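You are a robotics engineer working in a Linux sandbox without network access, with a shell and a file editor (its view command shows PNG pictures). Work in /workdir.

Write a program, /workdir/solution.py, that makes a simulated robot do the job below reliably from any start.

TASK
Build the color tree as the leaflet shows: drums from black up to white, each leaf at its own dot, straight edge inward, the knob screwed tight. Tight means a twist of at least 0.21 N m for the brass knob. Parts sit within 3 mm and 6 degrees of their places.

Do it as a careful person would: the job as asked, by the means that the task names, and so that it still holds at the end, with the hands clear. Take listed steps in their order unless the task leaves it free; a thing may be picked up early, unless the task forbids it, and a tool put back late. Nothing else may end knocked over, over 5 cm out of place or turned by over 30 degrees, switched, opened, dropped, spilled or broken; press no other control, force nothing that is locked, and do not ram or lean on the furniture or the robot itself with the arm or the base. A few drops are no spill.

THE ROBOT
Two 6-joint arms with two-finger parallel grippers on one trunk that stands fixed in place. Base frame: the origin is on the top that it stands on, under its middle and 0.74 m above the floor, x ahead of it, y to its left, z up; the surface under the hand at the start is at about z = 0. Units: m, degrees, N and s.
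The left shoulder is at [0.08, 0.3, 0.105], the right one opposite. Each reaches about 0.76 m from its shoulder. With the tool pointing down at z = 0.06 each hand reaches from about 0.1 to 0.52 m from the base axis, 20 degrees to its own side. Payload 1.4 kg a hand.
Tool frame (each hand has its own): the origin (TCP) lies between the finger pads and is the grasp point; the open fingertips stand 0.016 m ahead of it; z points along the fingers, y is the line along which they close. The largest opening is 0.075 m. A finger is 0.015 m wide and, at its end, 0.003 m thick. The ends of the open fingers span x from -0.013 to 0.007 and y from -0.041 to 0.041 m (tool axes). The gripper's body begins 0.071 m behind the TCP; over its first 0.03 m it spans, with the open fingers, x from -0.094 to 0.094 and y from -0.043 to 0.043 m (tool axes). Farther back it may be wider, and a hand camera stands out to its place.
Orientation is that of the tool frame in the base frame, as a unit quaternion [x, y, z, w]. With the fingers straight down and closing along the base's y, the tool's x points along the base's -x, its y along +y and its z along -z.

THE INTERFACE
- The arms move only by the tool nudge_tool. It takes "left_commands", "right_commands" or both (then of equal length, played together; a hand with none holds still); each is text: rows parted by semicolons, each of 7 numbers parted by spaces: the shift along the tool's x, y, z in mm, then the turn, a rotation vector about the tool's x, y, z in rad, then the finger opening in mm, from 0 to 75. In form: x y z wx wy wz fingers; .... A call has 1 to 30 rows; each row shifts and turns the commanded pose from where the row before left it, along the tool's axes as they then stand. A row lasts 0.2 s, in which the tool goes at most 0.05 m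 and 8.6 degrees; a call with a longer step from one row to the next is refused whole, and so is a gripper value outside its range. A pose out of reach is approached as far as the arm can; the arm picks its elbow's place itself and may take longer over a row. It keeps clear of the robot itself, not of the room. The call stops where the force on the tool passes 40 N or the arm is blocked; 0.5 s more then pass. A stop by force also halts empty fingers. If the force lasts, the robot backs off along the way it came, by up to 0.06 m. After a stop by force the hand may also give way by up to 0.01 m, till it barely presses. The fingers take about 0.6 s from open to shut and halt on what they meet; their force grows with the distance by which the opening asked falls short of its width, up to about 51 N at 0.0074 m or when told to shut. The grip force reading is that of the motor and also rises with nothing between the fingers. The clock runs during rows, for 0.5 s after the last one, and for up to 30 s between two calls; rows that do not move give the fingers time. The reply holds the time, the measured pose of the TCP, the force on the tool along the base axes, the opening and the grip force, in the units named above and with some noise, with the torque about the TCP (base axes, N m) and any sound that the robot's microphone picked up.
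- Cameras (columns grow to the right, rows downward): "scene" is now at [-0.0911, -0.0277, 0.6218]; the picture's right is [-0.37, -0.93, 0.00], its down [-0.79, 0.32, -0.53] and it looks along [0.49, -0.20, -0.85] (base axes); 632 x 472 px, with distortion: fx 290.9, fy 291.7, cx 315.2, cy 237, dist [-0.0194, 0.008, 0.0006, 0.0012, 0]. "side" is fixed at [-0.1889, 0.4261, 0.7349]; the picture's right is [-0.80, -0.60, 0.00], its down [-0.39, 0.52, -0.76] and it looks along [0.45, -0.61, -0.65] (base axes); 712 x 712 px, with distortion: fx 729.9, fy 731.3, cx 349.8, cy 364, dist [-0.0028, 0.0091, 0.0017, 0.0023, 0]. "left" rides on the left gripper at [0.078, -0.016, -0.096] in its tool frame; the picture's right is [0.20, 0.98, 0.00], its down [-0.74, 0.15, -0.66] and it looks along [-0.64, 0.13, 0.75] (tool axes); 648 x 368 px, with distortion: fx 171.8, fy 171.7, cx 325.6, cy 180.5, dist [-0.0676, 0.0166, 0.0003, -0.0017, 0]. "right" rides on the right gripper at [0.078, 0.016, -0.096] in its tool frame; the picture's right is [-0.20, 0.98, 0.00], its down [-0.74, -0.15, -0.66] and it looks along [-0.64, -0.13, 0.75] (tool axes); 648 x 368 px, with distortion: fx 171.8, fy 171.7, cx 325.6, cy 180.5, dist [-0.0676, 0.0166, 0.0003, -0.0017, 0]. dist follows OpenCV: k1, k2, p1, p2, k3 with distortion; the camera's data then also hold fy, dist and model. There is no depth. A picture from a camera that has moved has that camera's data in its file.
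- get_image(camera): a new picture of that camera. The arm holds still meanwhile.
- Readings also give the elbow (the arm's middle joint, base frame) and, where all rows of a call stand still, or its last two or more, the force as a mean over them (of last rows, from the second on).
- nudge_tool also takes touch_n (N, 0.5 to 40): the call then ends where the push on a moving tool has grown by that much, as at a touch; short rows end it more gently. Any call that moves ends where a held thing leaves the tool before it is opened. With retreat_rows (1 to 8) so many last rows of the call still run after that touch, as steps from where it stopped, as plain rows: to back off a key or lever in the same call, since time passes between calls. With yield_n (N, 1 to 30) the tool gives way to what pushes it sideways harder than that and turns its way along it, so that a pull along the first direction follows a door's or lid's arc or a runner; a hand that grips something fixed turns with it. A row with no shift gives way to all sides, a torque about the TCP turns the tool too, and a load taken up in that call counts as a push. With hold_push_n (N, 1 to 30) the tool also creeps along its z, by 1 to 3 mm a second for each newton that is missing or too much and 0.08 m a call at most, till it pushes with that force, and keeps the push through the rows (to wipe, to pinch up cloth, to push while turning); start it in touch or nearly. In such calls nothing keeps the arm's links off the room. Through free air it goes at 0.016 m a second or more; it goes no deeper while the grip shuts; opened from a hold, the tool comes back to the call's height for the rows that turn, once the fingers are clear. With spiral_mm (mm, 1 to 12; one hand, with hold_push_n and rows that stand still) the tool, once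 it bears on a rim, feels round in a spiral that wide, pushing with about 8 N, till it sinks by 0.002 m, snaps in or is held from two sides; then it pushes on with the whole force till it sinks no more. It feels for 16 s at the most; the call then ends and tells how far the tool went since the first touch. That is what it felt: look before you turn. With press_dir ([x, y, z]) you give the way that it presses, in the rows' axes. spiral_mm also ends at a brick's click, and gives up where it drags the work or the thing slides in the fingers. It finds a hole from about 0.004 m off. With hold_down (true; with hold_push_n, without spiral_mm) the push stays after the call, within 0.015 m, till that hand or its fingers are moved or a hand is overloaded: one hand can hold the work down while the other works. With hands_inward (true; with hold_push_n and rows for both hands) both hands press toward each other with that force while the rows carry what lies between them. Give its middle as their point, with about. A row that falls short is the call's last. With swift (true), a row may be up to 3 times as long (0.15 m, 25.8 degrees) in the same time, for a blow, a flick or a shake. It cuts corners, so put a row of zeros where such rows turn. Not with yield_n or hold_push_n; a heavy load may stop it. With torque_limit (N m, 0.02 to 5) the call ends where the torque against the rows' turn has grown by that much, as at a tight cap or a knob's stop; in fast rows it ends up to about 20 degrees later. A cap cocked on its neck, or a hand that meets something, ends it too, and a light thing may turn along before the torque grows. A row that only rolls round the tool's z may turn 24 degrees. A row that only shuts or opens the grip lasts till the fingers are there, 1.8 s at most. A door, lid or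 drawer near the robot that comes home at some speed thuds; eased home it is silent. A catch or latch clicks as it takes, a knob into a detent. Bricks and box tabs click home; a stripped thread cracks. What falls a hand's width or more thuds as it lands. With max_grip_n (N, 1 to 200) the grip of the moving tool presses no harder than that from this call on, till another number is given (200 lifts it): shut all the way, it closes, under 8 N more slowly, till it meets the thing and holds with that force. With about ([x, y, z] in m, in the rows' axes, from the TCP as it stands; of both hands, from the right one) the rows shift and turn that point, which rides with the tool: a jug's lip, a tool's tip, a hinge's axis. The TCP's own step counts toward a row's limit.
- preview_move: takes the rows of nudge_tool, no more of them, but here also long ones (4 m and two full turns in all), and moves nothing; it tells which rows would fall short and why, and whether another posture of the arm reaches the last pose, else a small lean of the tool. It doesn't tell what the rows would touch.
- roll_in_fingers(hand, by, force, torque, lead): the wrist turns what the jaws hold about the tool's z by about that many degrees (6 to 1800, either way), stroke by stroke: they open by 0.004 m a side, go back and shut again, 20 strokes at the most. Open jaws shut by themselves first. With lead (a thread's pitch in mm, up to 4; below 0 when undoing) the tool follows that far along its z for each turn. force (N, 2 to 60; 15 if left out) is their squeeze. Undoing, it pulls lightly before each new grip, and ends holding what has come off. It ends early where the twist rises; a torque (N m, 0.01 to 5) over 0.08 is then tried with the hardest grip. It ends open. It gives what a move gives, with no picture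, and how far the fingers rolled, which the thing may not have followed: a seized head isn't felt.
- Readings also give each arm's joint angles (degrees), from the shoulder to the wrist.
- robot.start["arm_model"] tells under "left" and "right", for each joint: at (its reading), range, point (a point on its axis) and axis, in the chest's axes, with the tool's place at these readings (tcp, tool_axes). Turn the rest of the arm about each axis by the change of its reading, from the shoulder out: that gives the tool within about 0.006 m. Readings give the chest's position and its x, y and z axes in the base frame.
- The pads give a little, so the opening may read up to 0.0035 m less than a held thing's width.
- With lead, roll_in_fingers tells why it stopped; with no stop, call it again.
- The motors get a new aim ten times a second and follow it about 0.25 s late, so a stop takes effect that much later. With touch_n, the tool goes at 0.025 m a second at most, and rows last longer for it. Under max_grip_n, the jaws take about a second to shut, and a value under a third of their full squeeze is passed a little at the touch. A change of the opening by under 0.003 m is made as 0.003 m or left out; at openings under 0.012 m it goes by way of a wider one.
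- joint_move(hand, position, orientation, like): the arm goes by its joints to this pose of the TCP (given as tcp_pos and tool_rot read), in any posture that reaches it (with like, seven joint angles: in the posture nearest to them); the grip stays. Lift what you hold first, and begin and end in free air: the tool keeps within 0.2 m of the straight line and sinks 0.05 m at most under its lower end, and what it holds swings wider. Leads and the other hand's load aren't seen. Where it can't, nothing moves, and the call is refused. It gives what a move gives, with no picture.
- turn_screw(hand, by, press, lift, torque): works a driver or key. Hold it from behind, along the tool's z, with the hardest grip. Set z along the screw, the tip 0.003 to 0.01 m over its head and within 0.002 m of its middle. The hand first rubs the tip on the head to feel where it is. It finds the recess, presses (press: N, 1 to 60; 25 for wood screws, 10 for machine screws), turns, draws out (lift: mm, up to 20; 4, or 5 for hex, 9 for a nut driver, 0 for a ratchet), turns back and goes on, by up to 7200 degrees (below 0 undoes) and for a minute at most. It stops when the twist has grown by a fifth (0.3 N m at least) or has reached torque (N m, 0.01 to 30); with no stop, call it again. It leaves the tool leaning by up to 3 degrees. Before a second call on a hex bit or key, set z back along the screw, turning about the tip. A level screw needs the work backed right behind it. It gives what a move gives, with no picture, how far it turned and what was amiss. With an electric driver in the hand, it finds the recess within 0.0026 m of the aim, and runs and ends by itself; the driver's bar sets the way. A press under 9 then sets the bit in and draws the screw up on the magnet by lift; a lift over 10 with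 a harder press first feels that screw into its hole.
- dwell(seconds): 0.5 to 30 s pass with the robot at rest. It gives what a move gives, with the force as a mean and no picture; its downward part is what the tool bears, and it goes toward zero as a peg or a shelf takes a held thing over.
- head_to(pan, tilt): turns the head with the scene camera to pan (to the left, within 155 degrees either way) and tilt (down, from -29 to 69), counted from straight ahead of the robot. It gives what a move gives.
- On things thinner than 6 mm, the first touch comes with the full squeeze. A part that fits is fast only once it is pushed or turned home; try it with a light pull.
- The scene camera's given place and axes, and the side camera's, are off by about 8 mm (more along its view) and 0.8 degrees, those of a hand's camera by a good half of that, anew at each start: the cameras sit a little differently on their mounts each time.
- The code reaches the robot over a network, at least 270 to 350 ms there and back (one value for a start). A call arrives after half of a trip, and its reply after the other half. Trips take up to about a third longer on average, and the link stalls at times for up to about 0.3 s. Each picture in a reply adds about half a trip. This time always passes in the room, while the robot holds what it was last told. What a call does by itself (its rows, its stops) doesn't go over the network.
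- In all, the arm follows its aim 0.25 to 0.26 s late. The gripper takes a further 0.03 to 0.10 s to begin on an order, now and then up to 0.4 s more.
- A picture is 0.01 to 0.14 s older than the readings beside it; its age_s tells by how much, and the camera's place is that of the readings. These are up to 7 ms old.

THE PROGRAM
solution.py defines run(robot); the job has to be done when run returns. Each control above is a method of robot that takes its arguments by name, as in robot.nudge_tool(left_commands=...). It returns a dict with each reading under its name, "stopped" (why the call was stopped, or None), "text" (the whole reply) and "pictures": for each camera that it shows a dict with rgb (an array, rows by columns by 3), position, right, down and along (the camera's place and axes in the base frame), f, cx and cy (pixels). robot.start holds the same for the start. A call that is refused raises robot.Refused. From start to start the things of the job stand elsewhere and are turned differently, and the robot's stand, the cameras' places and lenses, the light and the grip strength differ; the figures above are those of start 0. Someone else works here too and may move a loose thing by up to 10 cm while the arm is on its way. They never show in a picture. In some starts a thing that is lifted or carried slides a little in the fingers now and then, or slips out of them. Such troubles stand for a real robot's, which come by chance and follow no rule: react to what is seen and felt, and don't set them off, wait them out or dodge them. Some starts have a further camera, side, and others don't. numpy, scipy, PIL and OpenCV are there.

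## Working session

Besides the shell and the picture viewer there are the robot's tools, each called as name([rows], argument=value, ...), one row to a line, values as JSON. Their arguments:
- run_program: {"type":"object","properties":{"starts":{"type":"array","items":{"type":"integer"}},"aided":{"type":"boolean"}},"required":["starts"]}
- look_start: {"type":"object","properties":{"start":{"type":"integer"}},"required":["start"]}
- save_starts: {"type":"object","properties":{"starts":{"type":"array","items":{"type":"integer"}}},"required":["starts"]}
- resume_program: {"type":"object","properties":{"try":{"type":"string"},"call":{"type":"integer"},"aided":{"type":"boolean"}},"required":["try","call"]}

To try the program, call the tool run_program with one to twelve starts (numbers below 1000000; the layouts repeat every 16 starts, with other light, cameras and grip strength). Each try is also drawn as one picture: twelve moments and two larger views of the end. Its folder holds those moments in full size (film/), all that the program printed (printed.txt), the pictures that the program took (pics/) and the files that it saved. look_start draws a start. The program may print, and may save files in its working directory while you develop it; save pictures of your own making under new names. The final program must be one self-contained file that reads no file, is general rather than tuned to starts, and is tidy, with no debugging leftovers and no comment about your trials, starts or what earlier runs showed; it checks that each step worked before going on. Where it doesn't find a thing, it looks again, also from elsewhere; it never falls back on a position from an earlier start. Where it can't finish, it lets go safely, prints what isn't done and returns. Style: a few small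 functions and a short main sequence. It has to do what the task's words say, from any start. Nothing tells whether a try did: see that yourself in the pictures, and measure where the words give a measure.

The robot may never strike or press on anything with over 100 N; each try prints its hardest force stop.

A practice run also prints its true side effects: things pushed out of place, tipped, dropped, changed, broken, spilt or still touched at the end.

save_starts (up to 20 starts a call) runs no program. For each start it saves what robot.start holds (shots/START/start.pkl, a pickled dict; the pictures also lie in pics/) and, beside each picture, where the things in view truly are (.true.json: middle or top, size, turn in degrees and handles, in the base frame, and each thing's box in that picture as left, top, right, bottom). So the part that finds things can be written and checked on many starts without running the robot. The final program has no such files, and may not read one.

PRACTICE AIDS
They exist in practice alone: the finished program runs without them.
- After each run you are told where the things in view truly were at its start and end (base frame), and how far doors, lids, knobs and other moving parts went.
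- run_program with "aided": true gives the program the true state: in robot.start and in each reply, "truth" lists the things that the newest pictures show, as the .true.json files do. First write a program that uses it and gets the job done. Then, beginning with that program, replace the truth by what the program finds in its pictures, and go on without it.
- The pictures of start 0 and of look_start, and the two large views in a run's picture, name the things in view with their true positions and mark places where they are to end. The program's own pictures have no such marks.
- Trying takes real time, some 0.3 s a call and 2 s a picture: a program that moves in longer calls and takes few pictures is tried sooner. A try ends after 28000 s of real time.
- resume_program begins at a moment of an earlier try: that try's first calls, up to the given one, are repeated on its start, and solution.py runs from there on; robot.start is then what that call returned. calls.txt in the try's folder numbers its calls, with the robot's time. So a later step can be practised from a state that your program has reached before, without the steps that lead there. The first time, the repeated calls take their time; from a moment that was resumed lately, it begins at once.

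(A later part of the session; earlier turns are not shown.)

```bash
cd /workdir && cat src/d_kit.py src/e_belief.py src/f_world.py
```

```text
# ---------------------------------------------------------------- the shapes of the fingers and the kit

FINGER_BACK = np.array([[6.7, 3.3, 12.5], [6.7, 5, 3.5], [6.7, 7.2, -8.5], [6.7, 13.7, -25.5], [6, 25.2, -50.5]]) / 1000
FINGER_PAD = np.array([[-9.8, .4, 12.5], [-17.8, .4, 3.5], [-25.8, .4, -8.5], [-37.8, .4, -25.5]]) / 1000
FINGER_TIP = np.array([[6.7, .5, 16.5], [6.7, 2.5, 16.5]]) / 1000
FINGER_ROOT = np.array([[6, 27, -70], [6, 0, -70], [-60, 0, -60]]) / 1000
PALM = np.array([[x, y, z] for x in (.012, -.09) for y in (-.06, .06) for z in (-.056, -.085)])

FOOT_RADIUS, FOOT_TOP, ROD_TOP, ROD_RADIUS = .098, .026, .173, .004
DOT_CIRCLE, DOT_RADIUS = .0806, .0076
CHIP_WIDTH, CHIP_HEIGHT, TAB_HEIGHT, LEAF_HEIGHT, LEAF_HALF = .021, .0234, .015, .132, .002
TAB_INNER, TAB_OUTER, TAB_WIDTH = .0015, .0405, .039
LEAF_SEAT = np.array([.024, 0, .012])
WOOD = (200, 165, 115)
HUES = {"yellow": (232, 205, 85), "green": (65, 145, 75), "teal": (60, 155, 150), "blue": (50, 85, 165),
        "purple": (110, 60, 130), "pink": (215, 135, 160), "red": (190, 55, 50), "orange": (220, 135, 65)}
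DARKER, LIGHTER = (-1, 0, 0), (1, 0, 0)


def finger(points, opening, sign):
    return (points + Y * opening / 2) * [1, sign, 1]


def finger_outline(opening):
    parts = []
    for sign in (1, -1):
        for points, outward, count in ((FINGER_BACK, sign * Y, 4), (FINGER_PAD, -sign * Y, 4), (FINGER_TIP, X + Z, 2)):
            points = finger(points, opening, sign)
            parts += [line(a, b, outward, count, step=DARKER, weight=.3) for a, b in zip(points, points[1:])]
    return np.vstack(parts)


def seat(hue):
    """Where a leaf stands in the foot's frame: the dots follow each other in the order of HUES."""
    return flat(0, 0, 45 * list(HUES).index(hue)) @ pose(LEAF_SEAT)


class Foot:
    balls = np.zeros((0, 4))

    def outline(self, eye):
        parts = []
        for index, hue in enumerate(HUES.values()):
            out, side, _ = turn(Z, 45 * index).T
            parts.append(ring(out * DOT_CIRCLE + Z * FOOT_TOP, DOT_RADIUS, 14, step=tone(hue) - tone(WOOD)))
            for sign in (1, -1):
                at = Z * FOOT_TOP + sign * side * .003
                parts.append(line(at + out * .028, at + out * .061, sign * side, 4, step=DARKER, weight=.05))
        return np.vstack(parts)

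    def solids(self, frame):
        return [post(FOOT_RADIUS, 0, FOOT_TOP, frame), post(ROD_RADIUS, 0, ROD_TOP, frame)]


class Round:
    """A drum, the disc or the knob; its frame lies in the middle of its underside."""

    def __init__(self, radius, height, bevel, hole, colour):
        self.radius, self.height, self.bevel, self.hole, self.colour = radius, height, bevel, hole, colour
        self.span, self.opening = 2 * radius, min(2 * radius + .02, .075)
        self.middle, self.balls = Z * height / 2, np.array([[0, 0, height / 2, radius]])
        self.flipped, self.lying = pose(Z * height, turn(X, 180)), pose(Z * radius, turn(X, -90)) @ pose(-self.middle)

    def outline(self, eye):
        step = chroma(self.colour)
        rim = ring(np.zeros(3), self.radius - self.bevel, 32, step=step, weight=.3)
        out = rim[:, 6:9].copy()
        ray = eye - rim[:, :3] - Z * self.height / 2
        normal = unit(np.sign(ray[:, 2:]) * (out * ray[:, 2:] - Z * (ray * out).sum(1)[:, None]))
        rim[:, :3] += self.bevel * normal + Z * np.where(normal[:, 2:] > 0, self.height - self.bevel, self.bevel)
        rim[:, 6:9] = normal
        parts = [rim]
        if eye[2] > self.height:
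            crease = ring(Z * (self.height - .3 * self.bevel), self.radius - .3 * self.bevel, 24, weight=.1)
            parts.append(crease[(crease[:, 6:9] @ eye) > self.radius + .3 * length(eye[:2])])
            if self.hole:
                parts.append(ring(Z * self.height, self.hole, 10, step=DARKER, weight=.3))
        grazing = np.degrees(np.arccos(min(self.radius / length(eye[:2]), 1)))
        for sign in (1, -1):
            out = turn(Z, bearing(eye) + sign * grazing) @ X
            parts.append(line(out * self.radius + Z * self.bevel, out * self.radius + Z * (self.height - self.bevel),
                              out, round(self.height / .004), step=step, weight=.3))
        return np.vstack(parts)

    def solids(self, frame):
        return [post(self.radius, 0, self.height, frame)]


class Leaf:
    """Its frame lies at the foot of the straight edge: x points to the stepped edge, z up."""
    span, opening = 2 * LEAF_HALF, .028

    def __init__(self, hue, rows):
        self.colour, self.widths = HUES[hue], CHIP_WIDTH * np.array(rows)
        self.levels = TAB_HEIGHT + CHIP_HEIGHT * np.arange(len(rows) + 1)
        corners = [(TAB_INNER, 0), (TAB_OUTER, 0), (TAB_OUTER, TAB_HEIGHT)]
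        for width, low, high in zip(self.widths, self.levels, self.levels[1:]):
            corners += [(width, low), (width, high)]
        corners += [(0, LEAF_HEIGHT), (0, TAB_HEIGHT), (TAB_INNER, TAB_HEIGHT)]
        self.corners = np.insert(list(dict.fromkeys(corners)), 1, 0, 1)
        self.balls = np.array([(x, 0, z, .007) for width, z in zip([.042, *self.widths], self.levels - .008)
                               for x in np.arange(.006, width, .015)])

    def outline(self, eye):
        near = LEAF_HALF * Y * np.sign(eye[1])
        neck = np.array([[TAB_INNER, 0, TAB_HEIGHT], [TAB_OUTER, 0, TAB_HEIGHT]])
        onto_chips = dict(outward=-Z, step=tone(self.colour) - tone((230, 230, 230)), weight=.3)
        parts = [line(*neck + near, count=4, **onto_chips)]
        for end, out in zip(neck, (-X, X)):
            if (eye - end) @ out > 0:
                parts.append(line(end - near, end + near, count=2, **onto_chips))
        for before, a, b in zip(np.roll(self.corners, 1, 0), self.corners, np.roll(self.corners, -1, 0)):
            out, last = np.cross(Y, unit(b - a)), np.cross(Y, unit(a - before))
            count, facing = round(length(b - a) / .006), (eye - a) @ out > 0
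            style = dict(step=chroma(self.colour) if max(a[2], b[2]) > TAB_HEIGHT else (0, 0, 0), weight=.3)
            face = -near if facing else near
            parts.append(line(a + face, b + face, out + unit(face), count, **style))
            if facing != ((eye - a) @ last > 0) and out @ (a - before) > 0:
                parts.append(line(a - near, a + near, out + last, 2, **style))
        return np.vstack(parts)

    def solids(self, frame):
        return [block((0, -LEAF_HALF, 0), (self.widths.max(), LEAF_HALF, LEAF_HEIGHT), frame)]


class Holder:
    """Its frame lies under its middle, turned as its leaves are."""
    half, height = np.array([.04, .095]), .024
    seats = [pose((-.021, y, .010)) for y in (.069, .023, -.023, -.069)]

    def outline(self, eye):
        parts = []
        for out in (X, Y, -X, -Y):
            side = np.cross(Z, out)
            middle, reach = out * (np.abs(out[:2]) @ self.half), side * (np.abs(side[:2]) @ self.half)
            for at in [middle + Z * self.height] + [middle] * int((eye - middle) @ out > 0):
                parts.append(line(at - reach, at + reach, out, round(length(reach) / .006), weight=.1))
        return np.vstack(parts)

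    def solids(self, frame):
        return [block((*-self.half, 0), (*self.half, self.height), frame)]


class Leaflet:
    """Its frame lies in the middle of its lower edge."""
    half, height, slope = .21, .297, turn(Y, 28)

    def outline(self, eye):
        up, ends = self.slope @ Z * self.height, (-self.half * Y, self.half * Y)
        sides = [line(end, end + up / 2, end, 8, step=LIGHTER, weight=.02) for end in ends]
        return np.vstack(sides + [line(*ends, -X - Z, 24, step=LIGHTER, weight=.02)])

    def solids(self, frame):
        return [block((-.005, -self.half, 0), (.06, self.half, self.height), frame @ pose(turn=self.slope))]


HOLDERS = ["first holder", "second holder"]
LEAF_PLACES = [(holder, place_in_holder) for holder in HOLDERS for place_in_holder in Holder.seats]
DRUMS = ["black", "dark grey", "light grey", "white"]
STACK = DRUMS + ["disc", "knob"]
LEAF_STEPS = [["blue", "teal", "green"], ["purple", "yellow"], ["pink", "red", "orange"]]
KIT = {"foot": Foot(), "leaflet": Leaflet(), HOLDERS[0]: Holder(), HOLDERS[1]: Holder(),
       "disc": Round(.028, .014, .001, .005, WOOD), "knob": Round(.016, .018, .003, 0, (170, 125, 40)),
       "black": Round(.019, .031, .001, .005, (35, 35, 35)), "dark grey": Round(.019, .028, .001, .005, (90, 90, 90)),
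       "light grey": Round(.019, .032, .001, .005, (170, 170, 170)),
       "white": Round(.019, .029, .001, .005, (235, 235, 235))}
KIT |= {hue: Leaf(hue, rows) for hue, rows in {
    "yellow": (2, 2, 3, 4, 4), "green": (2, 3, 4, 3, 2), "teal": (2, 3, 3, 3, 2), "blue": (3, 4, 3, 2, 2),
    "purple": (4, 4, 3, 3, 2), "pink": (2, 2, 3, 4, 3), "red": (3, 4, 4, 3, 2), "orange": (2, 3, 4, 4, 2)}.items()}


def seat_height(name):
    return FOOT_TOP + sum(KIT[below].height for below in STACK[:STACK.index(name)])


def landing(name):
    """The height at which a part comes to rest on the rod; the knob is caught by its thread."""
    return ROD_TOP - .006 if name == "knob" else seat_height(name)


def title(name):
    return name + (" drum" if name in DRUMS else " leaf" if name in HUES else "")


# ---------------------------------------------------------------- what is known, and how well

def shifted(value, change):
    return value @ motion(change) if value.ndim == 2 else value + change


class Belief:
    """Named poses and offsets with one joint covariance: an extended Kalman filter."""

    def __init__(self):
        self.values, self.rows, self.cov = {}, {}, np.zeros((0, 0))

    def put(self, name, value, cov):
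        if name not in self.rows:
            self.rows[name] = len(self.cov) + np.arange(len(cov))
            self.cov = np.pad(self.cov, (0, len(cov)))
        self.values[name] = value
        self.loosen(name, cov, keep=0)

    def loosen(self, name, cov, keep=1.0):
        rows = self.rows[name]
        self.cov[rows] *= np.reshape(keep, (-1, 1))
        self.cov[:, rows] *= keep
        self.cov[np.ix_(rows, rows)] += cov

    def slope(self, function):
        """The pose that a function makes of the values, and its change with each of them."""
        used = set()
        base = function(lambda name: used.add(name) or self.values[name])
        slope = np.zeros((6, len(self.cov)))
        for name in used:
            varied = self.values | {name: shifted(self.values[name], 1e-6 * np.eye(len(self.rows[name])))}
            slope[:, self.rows[name]] = vector(inv(base) @ function(varied.get)).T / 1e-6
        return base, slope

    def doubt(self, function):
        slope = self.slope(function)[1]
        return slope @ self.cov @ slope.T

    def redefine(self, name, function):
        self.values[name], slope = self.slope(function)
        change = np.eye(len(self.cov))
        change[self.rows[name]] = slope
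        self.cov = change @ self.cov @ change.T

    def observe(self, function, fit, noise):
        """Takes in a measurement of the function's pose."""
        before, change = self.values, np.zeros(len(self.cov))
        for _ in range(2):
            expected, slope = self.slope(function)
            share = self.cov @ slope.T @ inv(np.eye(6) + fit.information @ (slope @ self.cov @ slope.T + noise))
            change = share @ (fit.information @ (vector(inv(expected) @ fit.seen) + slope @ change) + fit.pull)
            self.values = {name: shifted(value, change[self.rows[name]]) for name, value in before.items()}
        self.cov -= share @ fit.information @ slope @ self.cov
        self.cov = (self.cov + self.cov.T) / 2


class Trouble(Exception):
    """A step that did not work."""


class Defeat(Exception):
    """A step that is not worth trying again."""


class World:
    """The robot, the things found so far, and what each of them is fixed to."""

    def __init__(self, robot):
        self.robot, self.belief, self.parent, self.shade = robot, Belief(), {}, {}
        self.fences, self.across, self.handled, self.chance = [], [-.28, .28], set(), np.random.default_rng(0)
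        self.home, self.weight, self.camera = None, 10, "scene"
        self.wariness, self.retakes, self.wound, self.tight = 0, dict.fromkeys(HUES, 0), 0, False
        self.arms = {side: Arm(self, side) for side in SIDE}
        self.add("head", View(robot.start["pictures"]["scene"]).given, spread(0, 0))
        self.add("scene eye", np.eye(4), spread([5, 5, 9], .6), "head")

    def add(self, name, local, cov, parent=None):
        self.belief.put(name, local, cov)
        self.parent[name] = parent

    def known(self, name):
        return name in (None, *SIDE) or name in self.parent and self.known(self.parent[name])

    def forget(self, name):
        """Gives up a thing's place; the arms keep off the spot where it stood till it is found again."""
        if not self.parent[name]:
            self.fences += [solid for part in [name, *self.on(name)] for solid in KIT[part].solids(self.where(part))]
        del self.parent[name]

    def lose(self, name):
        """A round part that leaves the fingers on the rod slides down it; anything else has to be looked for."""
        if name in STACK and self.known("foot") and length(place(self.between("foot", name)())[:2]) < .006:
            self.add(name, pose(Z * landing(name)), spread([.5, .5, 3 if name == "knob" else 1], .5), "foot")
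        else:
            self.forget(name)

    @contextlib.contextmanager
    def daring(self):
        """For a while, plans may come nearer to the robot than is sure to be allowed."""
        self.wariness -= .045
        yield
        self.wariness += .045

    def swap(self, a, b):
        for table in (self.belief.values, self.belief.rows, self.parent):
            table[a], table[b] = table[b], table[a]

    def where(self, name, get=None):
        get = get or self.belief.values.get
        if name in self.arms:
            return self.arms[name].tool(get)
        return self.where(self.parent[name], get) @ get(name) if self.parent[name] else get(name)

    def between(self, frame, name):
        """The function that gives a thing's pose in another's frame."""
        return lambda get=None: (inv(self.where(frame, get)) if frame else np.eye(4)) @ self.where(name, get)

    def fasten(self, name, parent):
        self.belief.redefine(name, self.between(parent, name))
        self.parent[name] = parent

    def solids(self, without=()):
        standing = [name for name in KIT if self.known(name) and name not in without]
        return HEAD_POLE + [solid for name in standing for solid in KIT[name].solids(self.where(name))]

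    def on(self, parent):
        return [name for name in KIT if self.parent.get(name) == parent]

    def fence_in(self):
        """Keeps the arms high wherever they go beyond the stretch of the table that holds the kit."""
        self.across += [place(self.where(name))[1] for name in KIT if self.known(name)]
        left, right = max(self.across) + .17, min(self.across) - .17
        self.fences = [block((-1, left, 0), (1, 2, .22)), block((-1, -2, 0), (1, right, .22))]

    def look(self, camera):
        reply = self.robot.get_image(camera=camera)
        view = View(reply["pictures"][camera])
        view.camera = camera
        if camera == "scene":
            self.belief.values["head"] = view.given
        else:
            self.arms[camera].arrive(view.given @ inv(self.arms[camera].mount))
            self.arms[camera].mask(view)
        view.pose = self.where(camera + " eye")
        table = pose(self.open_spots(view, .03))
        view.white = np.median(view.tones(table, [np.zeros(3)]) if len(table) else view.tone, (0, 1))
        self.camera = camera
        debug_look(self, view, reply)  #DBG
        return view

    def hidden(self, view, points, without=()):
        bodies = [arm.body() for side, arm in self.arms.items() if side != view.camera]
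        centres, radii = (np.concatenate(part) for part in zip(*bodies))
        solids, parts = self.solids(without), np.array_split(points, len(points) // 4000 + 1)
        return np.concatenate([shadowed(place(view.pose), part, solids, centres, radii) for part in parts])

    def open_spots(self, view, step, height=0.0):
        """The free spots of the table within reach over which the view shows a point at that height."""
        spots = place(flat(*grid(np.arange(-.12, .6, step), np.arange(-.8, .8, step))))
        spots = spots[np.min([length(spots - arm_base(side)) for side in SIDE], 0) < .62]
        spots = spots[view.colours(spots + height * Z)[1]]
        spots = spots[distance(spots, self.solids()) > .012]
        return spots[~self.hidden(view, spots + height * Z)]

    def outline(self, view, name, where):
        outline = KIT[name].outline(apply(inv(where), place(view.pose)))
        return outline[~self.hidden(view, apply(where, outline[:, :3] + .0005 * Z), [name])]

    def measure(self, view, name, outline, noise, least):
        """Fits an outline where the thing is expected and, if it matches well enough, learns from it."""
        seen = self.between(view.camera + " eye", name)
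        view.pose = self.where(view.camera + " eye")
        fit = view.fit(outline, self.where(name), 2 * (self.belief.doubt(seen) + noise))
        fit.good = fit.match > least and fit.count >= 15
        debug_fit(self, view, name, fit, seen())  #DBG
        if fit.good:
            self.belief.observe(seen, fit, noise)
            view.pose = self.where(view.camera + " eye")
        return fit

    def sight(self, view, name, least=.15):
        noise = spread(.3, .1) if name == "foot" else spread(.6, .4)
        return self.measure(view, name, self.outline(view, name, self.where(name)), noise, least)

    def dots_differ(self, view):
        """The foot's outline repeats from dot to dot: only the colours tell if it is turned by some dots."""
        scores = []
        for where in self.where("foot") @ flat(0, 0, np.arange(0, 360, 45)):
            dots = self.outline(view, "foot", where)
            scores.append(len(dots) and len(dots) * view.scan(dots, where[None], .004)[0])
        note("dots", max(scores[1:]) - scores[0])  #DBG
        return max(scores) > scores[0] + 8

    def expect(self, view, name, least=.15):
        """Sights a thing that has to be there, with the parts on it, and forgets its place if it is not."""
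        rounds = [part for part in STACK if self.parent.get(part) == name]
        leaves = [part for part in HUES if self.parent.get(part) == name]
        fits = [self.sight(view, part, least) for part in [name] + rounds[-1:] + leaves]
        note("expect", name, sum(fit.match * fit.count for fit in fits) / max(1, sum(fit.count for fit in fits)))  #DBG
        if sum((fit.match - least) * fit.count for fit in fits) <= 0 or name == "foot" and self.dots_differ(view):
            self.forget(name)
            raise Trouble("the %s is not where it was" % title(name))
```

```bash
cd /workdir && cat src/g_motion.py src/h2_look.py src/h3_hand.py
```

```text
# ---------------------------------------------------------------- moving an arm

DRIFT = spread(.7, .17)
FRICTION = np.array([.35, .7, -.7, .7, .45, .35])
SETTLE = np.array([2.2, -2, 1.7, -1.4, 1.15, -.9, .65, -.4, 0])[:, None] * FRICTION
STIFFNESS = np.radians([80, 80, 80, 10, 10, 10])
REST = np.array([-20, -40, 85, 70, 90, 0.])


def read_pose(reply, side):
    return pose(reply[side + "_tcp_pos"], Rotation.from_quat(reply[side + "_tool_rot"]).as_matrix())


def blend(a, b, shares):
    """Poses on the straight way from a to b."""
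    turned = Rotation.from_rotvec(np.outer(shares, vector(inv(a) @ b)[3:])).as_matrix()
    return pose(place(a) + np.outer(shares, place(b) - place(a)), a[:3, :3] @ turned)


def paces(a, b, step):
    """Shares of the way between two poses, so that no row goes or turns too far."""
    v = vector(inv(a) @ b)
    count = int(max(length(v[:3]) / step, length(v[3:]) / min(.11, step * 6))) + 1
    return np.arange(1, count + 1) / count


class Arm:
    """Angles are those of the motors; poses are true ones, as far as the belief knows the arm's errors."""

    def __init__(self, world, side):
        self.world, self.side, start = world, side, world.robot.start
        self.aim = self.read = read_pose(start, side)
        self.angles = joints(side, self.read)
        self.mount = inv(self.read) @ View(start["pictures"][side]).given
        self.opening = self.width = start[side + "_gripper_width"]
        self.force, self.moment, self.calibrated_at = np.zeros(3), np.zeros(3), []
        world.belief.put(side + " errors", np.r_[np.zeros(7), .1, .05, .4, .5, 0],
                         np.diag(np.r_[[2] * 6, 0, .1, .1, .2, .3, 0]) ** 2)
        world.belief.put(side, np.eye(4), DRIFT)
        world.add(side + " eye", self.mount, spread([4, 4, 6], .45), side)

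    @property
    def load(self):
        return next((name for name in KIT if self.world.parent.get(name) == self.side), None)

    @property
    def other(self):
        return self.world.arms[OTHER[self.side]]

    def bent(self, angles, get=None):
        errors = (get or self.world.belief.values.get)(self.side + " errors")
        return angles + errors[..., :6] + errors[..., 6:] * weight_torques(self.side, angles)

    def tool(self, get=None):
        get = get or self.world.belief.values.get
        return links(self.side, self.bent(self.angles, get))[-1] @ get(self.side)

    def solve(self, poses):
        angles = joints(self.side, poses @ inv(self.world.belief.values[self.side]))
        return 2 * angles - self.bent(angles)

    def body(self, angles=None, opening=None, load=NO_BALLS):
        angles = self.angles if angles is None else angles
        return body(self.side, self.bent(angles), 1000 * (self.width if opening is None else opening), load)

    def mask(self, view):
        back = inv(self.world.belief.values[self.side + " eye"])
        view.cover(apply(back, PALM), 2)
        for sign in (1, -1):
            for part in ([FINGER_TIP, FINGER_BACK[:3], FINGER_PAD[:3]], [FINGER_BACK[2:], FINGER_PAD[2:], FINGER_ROOT]):
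                view.cover(apply(back, finger(np.vstack(part), self.width, sign)), 2)

    def arrive(self, read):
        """Takes in a new reading; what was learnt about the last place fades with the way gone."""
        moved = vector(inv(self.read) @ read)
        keep = np.exp(-length(moved[:3]) / .1 - length(moved[3:]) / .5)
        belief = self.world.belief
        belief.values[self.side] = motion(keep * vector(belief.values[self.side]))
        belief.loosen(self.side, (1 - keep ** 2) * DRIFT, keep)
        self.read, self.angles = read, joints(self.side, read)

    def hear(self, reply):
        """Takes in a reply; where the robot has shied from itself, the next plans keep farther off."""
        for side, arm in self.world.arms.items():
            arm.arrive(read_pose(reply, side))
            arm.width = reply[side + "_gripper_width"]
            arm.force, arm.moment = (np.array(reply[side + kind]) for kind in ("_contact_force", "_moment"))
        debug_reply(self, reply)  #DBG
        barred = "out of reach" in reply["text"]
        if reply["stopped"] or barred:
            self.aim = self.read
        for arm in self.world.arms.values():
            if arm.load and arm.width < .0015:
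                lost = arm.load
                self.world.lose(lost)
                raise Trouble("the %s slipped out of the fingers" % title(lost))
        if barred:
            self.world.wariness += np.clip(self.gap_to_robot(*self.body()), .005, .02)
            raise Trouble("the %s arm cannot get there" % self.side)

    def commands(self, poses):
        steps = vector(inv(np.concatenate([[self.aim], poses[:-1]])) @ poses) * [1000, 1000, 1000, 1, 1, 1]
        rows = [" ".join(f"{v:.6f}" for v in (*step, min(1000 * self.opening, 75))) for step in steps]
        return {self.side + "_commands": ";".join(rows)}

    def play(self, path, **options):
        """Runs through motor angles, one set a row; tells whether it got to the end."""
        poses = links(self.side, np.clip(path, *LIMITS.T))[-1]
        for part in np.split(poses, range(30, len(poses), 30)):
            reply = self.world.robot.nudge_tool(**self.commands(part), **options)
            self.aim = part[-1]
            self.hear(reply)
            if reply["stopped"]:
                return False
        return True

    def line(self, goal, step=.015):
        target = links(self.side, self.solve(goal))[-1]
        return joints(self.side, blend(self.aim, target, paces(self.aim, target, step)))

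    def finish(self, path, settle, trust=.008):
        """A fading wiggle at the end frees the joints from their friction, so the aim's own error shows."""
        done = self.play(np.vstack([path, path[-1] + SETTLE]) if settle else path)
        if settle and trust and (length(self.force) > 9 or length(self.moment) > 1):
            self.aim = self.read
            raise Trouble("the %s arm touches something" % self.side)
        if done and settle and length(place(self.aim) - place(self.read)) < trust:
            self.aim = blend(self.aim, self.read, [.7])[0]
        return done

    def go(self, goal, settle=True, step=.015):
        """Goes straight to a pose and tells how far from it the tool came to rest."""
        self.finish(self.line(goal, step), settle)
        return length(place(self.tool()) - place(goal))

    def reach(self, goal):
        """Makes sure that the tool has got to a pose that it has just gone to."""
        if length(place(self.tool()) - place(goal)) > .0025 and self.go(goal) > .005:
            raise Trouble("the %s hand is held up" % self.side)

    def straining(self, poses, force, spot=np.zeros(3)):
        """The motor angles at which the soft joints put a force on a spot of the tool that is at the poses."""
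        angles = self.solve(poses)
        return angles + torques(self.side, links(self.side, angles), apply(poses, spot), force) / STIFFNESS

    def pressing(self, goal, force, spot):
        target = links(self.side, self.straining(goal, force, spot))[-1]
        return joints(self.side, blend(self.aim, target, paces(self.aim, target, .004)))

    def press(self, goal, force, spot=np.zeros(3)):
        self.finish(self.pressing(goal, force, spot), True, trust=0)

    def grip(self, opening, force=200):
        self.opening = opening
        self.play([joints(self.side, self.aim)] * 4, max_grip_n=force)

    def take_hold(self, name, width, middle=np.zeros(3)):
        """Shuts the fingers on a thing, which then lies square to the jaws with a middle point between them."""
        world = self.world
        self.grip(0)
        note("hold", name, self.width)  #DBG
        if self.width < .0015 or abs(self.width - width + .001) > .003:
            if not world.parent[name]:
                world.forget(name)
            elif self.other.load == name:
                self.other.allow_slide(5)
            raise Trouble("the fingers missed the " + title(name))
        world.fasten(name, self.side)
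        world.handled.add(name)
        held = world.belief.values[name]
        closing = held[1, :3].round()
        square = motion(np.r_[0, 0, 0, np.cross(held[:3, :3] @ closing, Y)]) @ held
        world.belief.values[name] = pose(-apply(square, middle) * Y) @ square
        world.belief.loosen(name, spread(.4, .3), keep=np.r_[1 - abs(closing), abs(closing)])
        self.allow_slide(.8)

    def holds_edges(self):
        return self.load in HUES and self.width > TAB_WIDTH / 2

    def allow_slide(self, much):
        """The thing in the hand may have slid and turned by so many mm and degrees, and more if it can droop."""
        held = self.world.belief.values[self.load]
        closing = abs(held[1, :3].round())
        degrees = much * (4 if self.holds_edges() else 1)
        self.world.belief.loosen(self.load, spread(much * (1 - closing), degrees * closing, place(inv(held))))

    def gap_to_robot(self, centres, radii, other=None):
        """The least gap of the arm's balls to the stands, its own upper arm and the other arm."""
        stout = radii + .012 * (radii > .025)
        gaps = [(distance(centres, STANDS) - stout)[..., 8:].min(-1), ball_gap(centres, stout, *self.other.body(other)),
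                ball_gap(centres[..., 13:, :], stout[13:], centres[..., 2:5, :], radii[2:5])]
        return np.min(gaps, 0) - self.world.wariness

    def clearance(self, angles, opening=None, load=None, without=(), other=None, over_table=999):
        """The least gap of the arm and its load to the things, the table and the robot."""
        if load is None:
            load = carried(self.load, self.world.belief.values[self.load]) if self.load else NO_BALLS
        centres, radii = self.body(angles, opening, load)
        gaps = distance(centres, self.world.solids([*without, self.load]) + self.world.fences)
        gaps = np.minimum(gaps, np.where(np.arange(len(radii)) < over_table, centres[..., 2], 1))
        return np.minimum((gaps - radii)[..., 2:].min(-1), self.gap_to_robot(centres, radii, other))

    def ease(self, poses, opening, without=(), load=None):
        """How comfortable poses are while the other arm rests: 1 is easy, and below 0 they won't do."""
        angles = self.solve(poses)
        score = np.minimum(slack(angles) - 2, 10) / 10
        fine = score > 0
        gaps = self.clearance(angles[fine], opening, load, without, other=REST, over_table=22)
        score[fine] = np.minimum(score[fine], (gaps - .004) / .02)
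        return score

    def facing(self, spot):
        return bearing(spot - arm_base(self.side))

    def sweep(self, corners, step=.035):
        """Motor angles along straight stretches in joint space, with a halt at each corner."""
        path = []
        for a, b in zip(corners, corners[1:]):
            poses = links(self.side, np.linspace(a, b, 9))[-1]
            count = int(8 * np.max(np.linalg.norm(vector(inv(poses[:-1]) @ poses[1:]).reshape(8, 2, 3), axis=2)
                                   / [step, .125])) + 1
            path += [*np.linspace(a, b, count + 1)[1:], b]

    def route(self, goal):
        """The shortest clear way among a number that fold the arm more or less at both ends, or None."""
        ends = np.array([joints(self.side, self.aim), goal])
        folded = np.c_[ends[:, :1], np.tile(REST[1:], (2, 1))]
        share, scatter = self.world.chance.uniform(size=(2, 400, 2, 1))
        vias = ends + share * (folded - ends) + scatter * self.world.chance.normal(0, 12, (400, 2, 6))
        ways = [ends] + [np.vstack([ends[0], via, goal]) for via in vias[slack(vias).min(1) > 2]]
        ways.sort(key=lambda way: length(np.diff(way, axis=0) * [1, 1, 1, .5, .5, .3]).sum())
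        opening = max(self.opening, self.width)
        spots, gaps = place(links(self.side, ends)[-1]), self.clearance(ends, opening)
        for margin, way in itertools.product((.025, .01), ways):
            path = self.sweep(way, .02)
            away = length(place(links(self.side, path)[-1])[:, None] - spots)
            needed = np.minimum((gaps - .003 + 8 * margin * away).min(1), margin)
            if slack(path).min() > min(slack(ends).min(), 5) - 1 and (self.clearance(path, opening) > needed).all():
                return way

    def travel(self, goal, settle=True):
        """Goes through free air to a pose or to motor angles."""
        goal = self.solve(goal) if goal.ndim == 2 else goal
        corners = self.route(goal)
        if corners is None or slack(goal) < -2:
            raise Trouble("no clear way for the %s arm" % self.side)
        if not self.finish(self.sweep(corners), settle, trust=.03):
            raise Trouble("the %s arm was stopped" % self.side)

    def may_approach(self, goal, way=.06):
        """Asks the robot whether it would let the hand come to a pose along its fingers."""
        self.other.rest()
        corners = self.route(self.solve(backed(goal, way)))
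        if corners is None:
            return False
        path = [np.linspace(a, b, 9)[1:] for a, b in zip(corners, corners[1:])] + [self.solve(goal) + SETTLE[:2]]
        poses = links(self.side, np.clip(np.vstack(path), *LIMITS.T))[-1]
        return "fall short" not in self.world.robot.preview_move(**self.commands(poses))["text"]

    def rest(self, swing=0):
        angles = REST + [swing, 0, 0, 0, 0, 0]
        if np.abs(self.angles - angles).max() > 4:
            self.travel(angles, settle=False)


def carried(name, local):
    balls = KIT[name].balls
    return np.c_[apply(local, balls[:, :3]), balls[:, 3]]


def ball_gap(centres, radii, others, other_radii):
    apart = length(centres[..., :, None, :] - others[..., None, :, :])
    return (apart - radii[:, None] - other_radii).min((-1, -2))


# ---------------------------------------------------------------- looking and calibrating

def viewpoints(arm, spot, near, far, without=()):
    """Easy tool poses whose camera has a clear view of a spot."""
    uniform = arm.world.chance.uniform
    poses = tool(np.zeros(3), arm.facing(spot) + uniform(-60, 60, 800), uniform(10, 50, 800))
    rays = unit(np.c_[uniform(-.5, .5, 800), uniform(-.65, -.3, 800), np.ones(800)]) * uniform(near, far, (800, 1))
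    poses = pose(spot - place(poses @ arm.mount @ pose(rays))) @ poses
    poses = poses[(arm.ease(poses, arm.opening) > .6) & (place(poses)[:, 2] > .08)]
    poses = poses[arm.clearance(arm.solve(poses)) > .03]
    blocked = shadowed(spot, place(poses @ arm.mount), arm.world.solids(without))
    return poses[~blocked]


def fit_fingers(arm, view):
    view.free[2:-2, 2:-2] = 1
    arm.world.measure(view, arm.side, finger_outline(arm.width), spread(.3, .05), .3)
    arm.mask(view)


def calibrate(world, arm):
    """Learns the arm's errors from its fingers and from the foot's dots, seen from five different sides."""
    arm.other.rest()
    poses = viewpoints(arm, place(world.where("foot")) + Z * FOOT_TOP, .2, .3, ["foot"])
    angles, seen = arm.solve(poses), arm.calibrated_at
    while len(seen) < 5:
        best = np.argmax(length(angles[:, None] - seen).min(1) if seen else -length(angles - arm.angles))
        arm.opening = (.075, .03)[len(seen) % 2]
        arm.travel(poses[best])
        view = world.look(arm.side)
        fit_fingers(arm, view)
        world.expect(view, "foot")
        seen.append(angles[best])


def scene_views(world):
    """Pictures of the whole table, with the arms and the head turned another way for each."""
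    for swing, pan in ((0, 0), (45, -20), (-45, 20)):
        for arm in world.arms.values():
            arm.rest(swing)
        world.robot.head_to(pan=pan, tilt=62)
        yield world.look("scene")


def hand_views(world):
    """Closer pictures of the table around each arm's base."""
    for heading in (0, -70, 70, 130):
        for arm in world.arms.values():
            spot = arm_base(arm.side) * [1, 1, 0] + turn(Z, -heading * SIDE[arm.side]) @ X * .15
            arm.other.rest()
            poses = viewpoints(arm, spot, .2, .35)
            if len(poses):
                arm.travel(poses[unit(place(poses @ arm.mount) - spot)[:, 2].argmax()])
                yield world.look(arm.side)


def search(world, names, views):
    """Looks through the views until the named things are found."""
    while set(names) & set(missing(world)):
        view = next(views, None)
        if view is None:
            raise Defeat("cannot find the " + ", ".join(title(name) for name in missing(world)))
        recognise(world, view)
    if names:
        world.fence_in()


def views_nearest_first(world):
    return itertools.chain(map(world.look, {world.camera: 0, "scene": 0}), scene_views(world), hand_views(world))


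def confirm(world, name):
    """Makes sure that a part is where it is believed to be, by one of the first few views."""
    if not any(world.sight(view, name, .19).good for view in itertools.islice(views_nearest_first(world), 5)):
        world.forget(name)
        raise Trouble("the %s is not in its place" % title(name))


def sort_drums(world):
    """Gives the drums their names by their brightness."""
    for a, b in itertools.combinations(DRUMS, 2):
        if world.shade[a] > world.shade[b]:
            world.swap(a, b)
            world.shade[a], world.shade[b] = world.shade[b], world.shade[a]


def read_hues(world):
    """Names the leaves anew, from the scene camera and from a close look at each holder."""
    votes = hue_votes(world, next(scene_views(world)))
    for holder in HOLDERS:
        spot = apply(world.where(holder), (-.025, 0, .07))
        arm = min(world.arms.values(), key=lambda arm: length(spot - arm_base(arm.side)))
        arm.other.rest()
        poses = viewpoints(arm, spot, .15, .25, world.on(holder))
        if len(poses):
            arm.travel(poses[(unit(spot - place(poses @ arm.mount)) @ world.where(holder)[:3, 0]).argmax()])
            view = world.look(arm.side)
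            if not world.sight(view, holder).good:
                world.forget(holder)
                raise Trouble("the %s is not where it was" % holder)
            votes += 2 * hue_votes(world, view)
    note("votes", (votes * 100).round())  #DBG
    name_leaves(world, votes)


# ---------------------------------------------------------------- handing things over

LETTING_GO = .025


def holder_of(world, name):
    return world.arms.get(world.parent[name])


def close_in(arm, name, local, ways):
    """Comes to a grip on a thing in steps, with a look before and after each."""
    world = arm.world
    for way in [*ways, None]:
        view = world.look(arm.side)
        if holder_of(world, name):
            world.sight(view, name)
        else:
            world.expect(view, world.parent[name] or name)
        if way is not None:
            arm.go(backed(world.where(name) @ local, way))
    note("grip", name, mm(inv(world.where(name) @ local) @ arm.tool()))  #DBG
    arm.reach(world.where(name) @ local)


def peering(arm, grips):
    """Tool poses behind and beside grips on a thing, from which the hand's camera sees its face."""
    return grips @ pose((0, -.04 * SIDE[arm.side], -.085))


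def meeting_places(giver, name, held, width, grip):
    """Poses of a thing in free air at which the giver's grip on it and the other hand's both suit, the best first."""
    taker, uniform, count = giver.other, giver.world.chance.uniform, 50000
    spots = np.c_[uniform(.12, .38, count), uniform(-.2, .2, count), uniform(.1, .34, count)]
    rolls = flat(0, 0, uniform(-110, 110, count) * (width > TAB_WIDTH / 2))
    poses = tool(spots, uniform(-120, 120, count), uniform(10, 105, count)) @ rolls @ inv(grip)
    poses = poses[np.minimum(slack(giver.solve(poses @ held)), slack(taker.solve(poses @ grip))) > 12][:600]
    giving, taking, load = poses @ held, poses @ grip, carried(name, inv(held))
    ease = np.min([giver.ease(giving, width, [name], load), taker.ease(taking, 0, [name], carried(name, inv(grip))),
                   giver.ease(backed(giving, .05), width + LETTING_GO, [name], NO_BALLS),
                   taker.ease(backed(taking, .085), KIT[name].opening, [name], NO_BALLS),
                   taker.ease(peering(taker, taking), KIT[name].opening, [name], NO_BALLS)], 0)
    between = ball_gap(*giver.body(giver.solve(giving), width), *taker.body(taker.solve(taking), KIT[name].opening))
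    gaps = giver.clearance(giver.solve(giving), width, load, [name], REST)
    score = ease + 20 * np.minimum(gaps, .04) + 2 * place(taking) @ (X - Z)
    fine = (ease > .3) & (between > .002)
    note("meeting", fine.sum(), ease[fine].max(initial=0), between[fine].min(initial=9))  #DBG
    return poses[fine][np.argsort(-score[fine])]


def resight(arm, name):
    """Looks how the thing lies in the hand now, for it may have slid."""
    arm.allow_slide(2.5)
    for camera in ("scene", arm.side):
        arm.world.sight(arm.world.look(camera), name, .2)


def hand_over(giver, name, local):
    world, taker, held = giver.world, giver.other, inv(giver.world.belief.values[name])
    taker.rest()
    places = meeting_places(giver, name, held, giver.width, local)
    if not len(places):
        raise Trouble("no place for the hands to meet")
    giver.travel(places[0] @ held)
    resight(giver, name)
    taker.opening = KIT[name].opening
    taker.travel(peering(taker, world.where(name) @ local))
    world.belief.loosen(taker.side, spread(2, .3))
    giver.allow_slide(1)
    close_in(taker, name, local, (.085, .03, 0))
    taker.take_hold(name, KIT[name].span)
    giver.grip(giver.width + LETTING_GO)
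    giver.go(backed(giver.tool(), .05), settle=False)
    world.sight(world.look(giver.side), name)
    giver.rest()


def best_handover(giver, name, held, width):
    """The grip for the other hand that leaves the most places to meet at, and their number."""
    grips = [opposite_grip(held)] if name in HUES else end_grips(name, held)
    counts = [len(meeting_places(giver, name, held, width, grip)) for grip in grips]
    return grips[np.argmax(counts)], max(counts)


def relay(giver, name):
    hand_over(giver, name, best_handover(giver, name, inv(giver.world.belief.values[name]), giver.width)[0])


def gathering_grip(world, name):
    """The best arm and grip for a lying thing, of those from which it can be handed over."""
    where, plans = world.where(name), []
    grips = edge_grips(name, where) if name in HUES else side_grips(name)
    for arm, (liking, grip, width, middle) in itertools.product(world.arms.values(), grips):
        ease = arm.ease(np.array([where @ grip, backed(where @ grip, .07)]), width + LETTING_GO, [name]).min()
        plans += [(min(ease, .6) + liking, arm, grip, width, middle)] * int(ease > 0)
    for _, arm, grip, width, middle in sorted(plans, key=lambda plan: -plan[0]):
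        arm.opening = min(width + LETTING_GO, .075)
        if best_handover(arm, name, grip, width)[1] > 1 and arm.may_approach(where @ grip, .07):
            return arm, grip, width, middle
    raise Trouble("no arm reaches the " + title(name))


def gather(world, name):
    """Picks up a thing that has fallen over; for a leaf, the fingertips rest on the table."""
    arm, grip, width, middle = gathering_grip(world, name)
    say("gather", name, arm.side, middle[2], mm(world.where(name) @ grip)[:3], 180 - tilt(world.where(name) @ grip))  #DBG
    arm.travel(backed(world.where(name) @ grip, .07))
    close_in(arm, name, backed(grip, .015), (.02, 0))
    arm.go(backed(world.where(name) @ grip, -.006), settle=False, step=.004)
    arm.take_hold(name, width, middle)
    arm.go(raised(arm.tool(), .06), settle=False, step=.008)
    resight(arm, name)
```

```bash
cd /workdir && cat src/i_rounds.py
```

```text
# ---------------------------------------------------------------- the drums, the disc and the knob

PINCH, SLANTS, SIDEWAYS = np.array([0, 0, .013]), np.arange(-110, 111, 10), np.cos(np.radians(58))
THREAD_PITCH, TIGHT, KNOB_OPENING = .00125, .42, .045


def pinch(name, spot, heading, lean):
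    """Tool poses that pinch a round part standing at the spot, the fingertips clear of what it stands on."""
    lowest = .002 + .003 * np.cos(np.radians(lean)) + .007 * np.abs(np.sin(np.radians(lean)))
    return raised(tool(spot, heading, lean), np.maximum(lowest, KIT[name].height / 2 - .002)) @ pose(-PINCH)


def pinch_ease(arm, name, spot, leans):
    """How easily an arm pinches a part on the table or the rod, by lean and by the heading's slant."""
    lean, slant = grid(leans, SLANTS)
    poses, without = pinch(name, spot, arm.facing(spot) + slant, lean), [name]
    ends = poses, backed(poses, .06)
    if spot[2] > FOOT_TOP:
        ends, without = (raised(poses, .025), raised(poses, -.025)), ["foot", *STACK]
    ease = np.min([arm.ease(end, KIT[name].opening, without, NO_BALLS) for end in ends], 0)
    return np.where(ease > 0, ease * (1 - np.abs(slant) / 400), ease).reshape(len(leans), -1)


def ranked(world, spot, leans, scores_for):
    """The pinches with a score above 0 as (score, arm, heading, lean), the best first."""
    plans = [(score, arm, arm.facing(spot) + slant, lean) for arm in world.arms.values()
             for score, lean, slant in zip(scores_for(arm).ravel(), *grid(leans, SLANTS)) if score > 0]
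    return sorted(plans, key=lambda plan: -plan[0])


def carrying_pinches(world, name, spot):
    """The pinches with which a part at the spot can go straight onto the rod."""
    leans, liking = np.arange(5, 46, 5), {"black": 40, "dark grey": 40}.get(name, 20)

    def scores_for(arm):
        at_rod = pinch_ease(arm, name, apply(world.where("foot"), Z * ROD_TOP), leans).max(1, keepdims=True)
        ease = np.minimum(pinch_ease(arm, name, spot, leans), at_rod)
        return (ease > .15) * (ease + 1 - np.abs(leans[:, None] - liking) / 60)

    return ranked(world, spot, leans, scores_for)


def awkward_pinches(world, name, spot):
    """Any pinches for a part at the spot, also those so near the robot that it may not allow them."""
    leans = np.arange(-55, 46, 5)
    scores = {arm: pinch_ease(arm, name, spot, leans) for arm in world.arms.values()}
    with world.daring():
        for arm in scores:
            scores[arm] = (pinch_ease(arm, name, spot, leans) > 0) * (scores[arm] + 2 - np.abs(leans[:, None]) / 200)
    return ranked(world, spot, leans, scores.get)


def first_allowed(name, spot, pinches):
    for _, arm, heading, lean in pinches:
        arm.opening = KIT[name].opening
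        if arm.may_approach(pinch(name, spot, heading, lean)):
            note("carry", name, _, arm.side, lean, heading)  #DBG
            return arm, heading, lean
        note("barred", name, _, arm.side, lean, heading)  #DBG


def doubt_drum(world, view, name):
    """How much better than its own the outline of the next lighter drum fits, which differs in height."""
    where = world.where(name)
    doubt = 2 * (world.belief.doubt(world.between(view.camera + " eye", name)) + spread(1.5, .4))
    own, other = (view.fit(KIT[drum].outline(apply(inv(where), place(view.pose))), where, doubt).match
                  for drum in DRUMS[DRUMS.index(name):][:2])
    note("twin", name, own, other)  #DBG
    return other - own


def take_round(name, arm, heading, lean):
    world, doubt = arm.world, 0
    grip = lambda: pinch(name, place(world.where(name)), heading, lean)
    arm.travel(backed(grip(), .06))
    for way in (.025, 0):
        view = world.look(arm.side)
        if name in DRUMS[:-1]:
            doubt += doubt_drum(world, view, name)
        world.belief.loosen(name, spread([2, 2, 0], 0))
        world.expect(view, name, .2)
        arm.go(backed(grip(), way))
    if name in DRUMS[:-1]:
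        lighter = DRUMS[DRUMS.index(name) + 1]
        if doubt > .06 + .5 * abs(world.shade[lighter] - world.shade[name]):
            world.swap(name, lighter)
            raise Trouble("two drums were mixed up")
    world.expect(world.look(arm.side), name, .12)
    arm.reach(grip())
    facing_hand = flat(0, 0, heading - yaw(world.where(name)))
    world.belief.redefine(name, lambda get: get(name) @ facing_hand)
    arm.take_hold(name, KIT[name].span)
    world.sight(world.look(arm.side), name)
    arm.go(raised(backed(arm.tool(), .035), .02), settle=False)


def set_down(arm, suits=lambda spot: True):
    """Stands the part in the hand on the nearest free spot of the table that suits."""
    world, name = arm.world, arm.load
    spots = place(flat(*grid(np.arange(.14, .39, .03), np.arange(min(world.across), max(world.across), .03))))
    spots = spots[distance(spots, world.solids([name])) > .05]
    opening = arm.width + .02
    for spot in spots[np.argsort(length(spots - place(arm.tool())))]:
        poses = holding(arm, spot + .001 * Z, arm.facing(spot) + SLANTS[np.argsort(np.abs(SLANTS))])
        ease = np.minimum(arm.ease(poses, opening, [name], NO_BALLS), arm.ease(backed(poses, .04), opening))
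        if ease.max() > .3 and suits(spot) and arm.may_approach(poses[ease.argmax()], .04):
            arm.travel(backed(poses[ease.argmax()], .04))
            arm.go(poses[ease.argmax()])
            world.add(name, flat(*spot[:2], yaw(world.where(name))), spread([3, 3, .2], [.1, .1, 0]))
            arm.grip(opening)
            return arm.go(backed(arm.tool(), .06), settle=False)
    raise Trouble("no room to set down the " + title(name))


def fetch_round(world, name):
    """Takes a part so that it can go on the rod; from an awkward place it is first moved to an easier one."""
    for _ in range(3):
        spot = place(world.where(name))
        plan = first_allowed(name, spot, carrying_pinches(world, name, spot)[:12])
        if plan:
            return take_round(name, *plan)
        plan = first_allowed(name, spot, awkward_pinches(world, name, spot)[:200])
        say("aside", name, plan and (plan[0].side, round(plan[1]), plan[2]))  #DBG
        if not plan:
            break
        take_round(name, *plan)
        set_down(plan[0], lambda spot: any(other[0] > 1 for other in carrying_pinches(world, name, spot)))
        confirm(world, name)
    raise Trouble("no arm reaches the " + title(name))


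def holding(arm, spot, heading):
    """The tool poses that hold the part in the hand upright with its underside at a spot."""
    back = inv(arm.world.belief.values[arm.load])
    return pose(spot, turn(Z, heading - bearing(np.cross(back[:3, 1], Z)))) @ back


def on_axis(arm, height, heading):
    return holding(arm, apply(arm.world.where("foot"), Z * height), heading)


def easy_headings(arm, poses_for, least=.3):
    """The longest unbroken run of headings at which the arm works at the rod's tip with ease."""
    headings = arm.facing(place(arm.world.where("foot"))) + np.arange(-90, 91, 5)
    ease = np.min([arm.ease(raised(poses_for(headings), up), .045, ["foot", *STACK], NO_BALLS) for up in (0, .025)], 0)
    breaks = np.flatnonzero(ease < np.clip(ease.max() / 2, least, .3))
    return max((part[1:] for part in np.split(np.r_[0, headings], 1 + breaks)), key=len)


def onto_rod(arm, heading):
    """Feels for the rod's tip with the hole of the part in the hand, in widening rings; tells whether it went on."""
    world, name = arm.world, arm.load
    rings = [ring(np.zeros(3), radius, count)[:, :3] for radius, count in ((0, 1), (.0027, 5), (.005, 9))]
    arm.travel(on_axis(arm, ROD_TOP + .025, heading))
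    for shift in pose(np.vstack(rings)):
        arm.allow_slide(2)
        for height in (.006, .004):
            view = world.look(arm.side)
            world.expect(view, "foot")
            world.sight(view, name)
            arm.go(shift @ on_axis(arm, ROD_TOP + height, heading))
        arm.press(shift @ on_axis(arm, ROD_TOP - .007, heading), -Z, PINCH)
        note("onto", name, mm(world.between("foot", name)()))  #DBG
        spot = place(world.between("foot", name)())
        if spot[2] < ROD_TOP - .003 and length(spot[:2]) < .007:
            return True
        say("missed rod", name, mm(world.between("foot", name)())[:3])  #DBG
        arm.go(on_axis(arm, ROD_TOP + .012, heading))
    return False


def thread(arm):
    """Threads the part in the hand onto the rod and lets it go as low as the hand can."""
    world, name = arm.world, arm.load
    headings = easy_headings(arm, lambda headings: on_axis(arm, ROD_TOP, headings), -.1)
    if not len(headings) or not onto_rod(arm, headings.mean()):
        set_down(arm)
        raise Trouble("the %s does not go onto the rod" % title(name))
    lowest = ROD_TOP - .065 / np.cos(np.radians(180 - tilt(arm.tool()))) - KIT[name].height / 2
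    with contextlib.suppress(Trouble):
        arm.go(on_axis(arm, max(lowest, landing(name)) + .001, headings.mean()), settle=name == "knob", step=.008)
    note("low", name, (place(arm.tool()) * 1000).round())  #DBG
    world.add(name, pose(Z * landing(name)), spread([.5, .5, 1], .5), "foot")
    arm.grip(KIT[name].span + .012)
    arm.go(raised(arm.tool(), ROD_TOP + .04 - place(arm.tool())[2]), settle=False)


def side_grips(name):
    """Grips across a part that lies on its side, as (liking, grip, width, middle)."""
    part = KIT[name]
    for lean, heading in itertools.product(range(-30, 31, 10), (90, -90)):
        grip = inv(part.lying) @ tool(Z * (part.radius + .002), heading, lean) @ pose(-PINCH)
        yield -abs(lean) / 250, grip, part.span, part.middle


def end_grips(name, held):
    """Pinches on the free ends of a part, with the jaws crosswise to those that hold it."""
    grips = pinch(name, np.zeros(3), *grid(bearing(held[:3, 1]) + np.array([0, 180]), [15, 30]))
    return [*KIT[name].flipped @ grips] + [*grips] * int(held[2, 2] > -SIDEWAYS)


def right_way_up(world, name):
    """Passes a part from hand to hand till it is held from above; a fallen knob may have its bore there."""
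    for _ in range(3):
        arm = holder_of(world, name)
        if world.belief.values[name][2, 2] > SIDEWAYS:
            world.belief.redefine(name, lambda get: get(name) @ KIT[name].flipped)
        from_above = world.belief.values[name][2, 2] < -SIDEWAYS
        if from_above and (name != "knob" or hole_mark(world.look(arm.side), world.where(name)[None], KIT[name]) < .4):
            return arm
        relay(arm, name)
    raise Trouble("the %s is not the right way up" % title(name))


def stack(world, name):
    """Brings a drum, the disc or the knob onto the rod."""
    if not world.parent[name]:
        (fetch_round if tilt(world.where(name)) < 45 else gather)(world, name)
    if holder_of(world, name):
        thread(right_way_up(world, name))
    confirm(world, name)


def plan_stroke(world, grip, angle):
    """The free arm, lean and first heading for the longest part of a turn about the rod, and that part."""
    plans = []
    for arm, lean in itertools.product(world.arms.values(), range(20, 46, 5)):
        easy = easy_headings(arm, lambda headings: grip(headings, lean))
        if len(easy) > 2 and not arm.load:
            part = np.clip(angle, -np.ptp(easy), np.ptp(easy))
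            far = length(place(world.where("foot")) - arm_base(arm.side))
            score = abs(part) + .1 * np.ptp(easy) - .2 * lean - 200 * far
            plans.append((score, arm, lean, easy.mean() - part / 2, part))
    if not plans:
        raise Trouble("no arm can work at the rod's tip")
    return max(plans, key=lambda plan: plan[0])[1:]


def twist(arm, grip, headings):
    """One stroke on the knob; once it may bear on the disc, the twist is read every few degrees."""
    world = arm.world
    arm.reach(grip(headings[0]))
    arm.grip(0)
    if abs(arm.width - KIT["knob"].span + .0015) > .003:
        raise Trouble("the fingers missed the knob")
    path = arm.straining(grip(headings), -1.5 * Z, PINCH)
    seated = landing("knob") - THREAD_PITCH * world.wound / 360 <= seat_height("knob")
    for part in np.array_split(path[1:], len(path) - 1 if seated else 1):
        done = arm.play(np.vstack([part, part[-1:]]))
        world.tight = arm.moment[2] > TIGHT
        note("step", arm.moment[2], arm.force, arm.width * 1000)  #DBG
        if world.tight or not done:
            break
    turned = wrap(headings[0] - bearing(np.cross(arm.tool()[:3, 1], Z)))
    world.wound += turned
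    height = max(landing("knob") - THREAD_PITCH * world.wound / 360, seat_height("knob"))
    world.add("knob", pose(Z * height), spread([.5, .5, 1], .5), "foot")
    arm.go(grip(headings[0] - turned), settle=False)
    arm.grip(KNOB_OPENING)
    note("twist", turned, world.wound, world.tight)  #DBG
    return turned


def tighten(world):
    """Turns the knob, grip after grip, till it holds against a twist well above the one asked for."""
    knob_grip = lambda headings, lean: pinch("knob", place(world.where("knob")), headings, lean)
    arm, lean, heading, swing = plan_stroke(world, knob_grip, -90)
    grip = lambda headings: knob_grip(headings, lean)
    say("tighten", arm.side, lean, heading, swing)  #DBG
    arm.other.rest()
    arm.opening = KNOB_OPENING
    arm.travel(raised(grip(heading), .03))
    for _ in range(2):
        world.expect(world.look(arm.side), "foot")
        arm.go(grip(heading))
    while not world.tight:
        if world.wound > 7.5 * 360:
            raise Defeat("the knob does not get tight")
        turned = twist(arm, grip, np.linspace(heading, heading + swing, 19))
        if turned < 1 and not world.tight:
            raise Trouble("the knob does not turn")
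        arm.finish(arm.solve(grip(np.linspace(heading - turned, heading, 15))), True)
    say("tight", world.wound, arm.moment[2])  #DBG
    debug_probe(arm, grip, heading)  #DBG
    arm.go(raised(arm.tool(), .03), settle=False)
```

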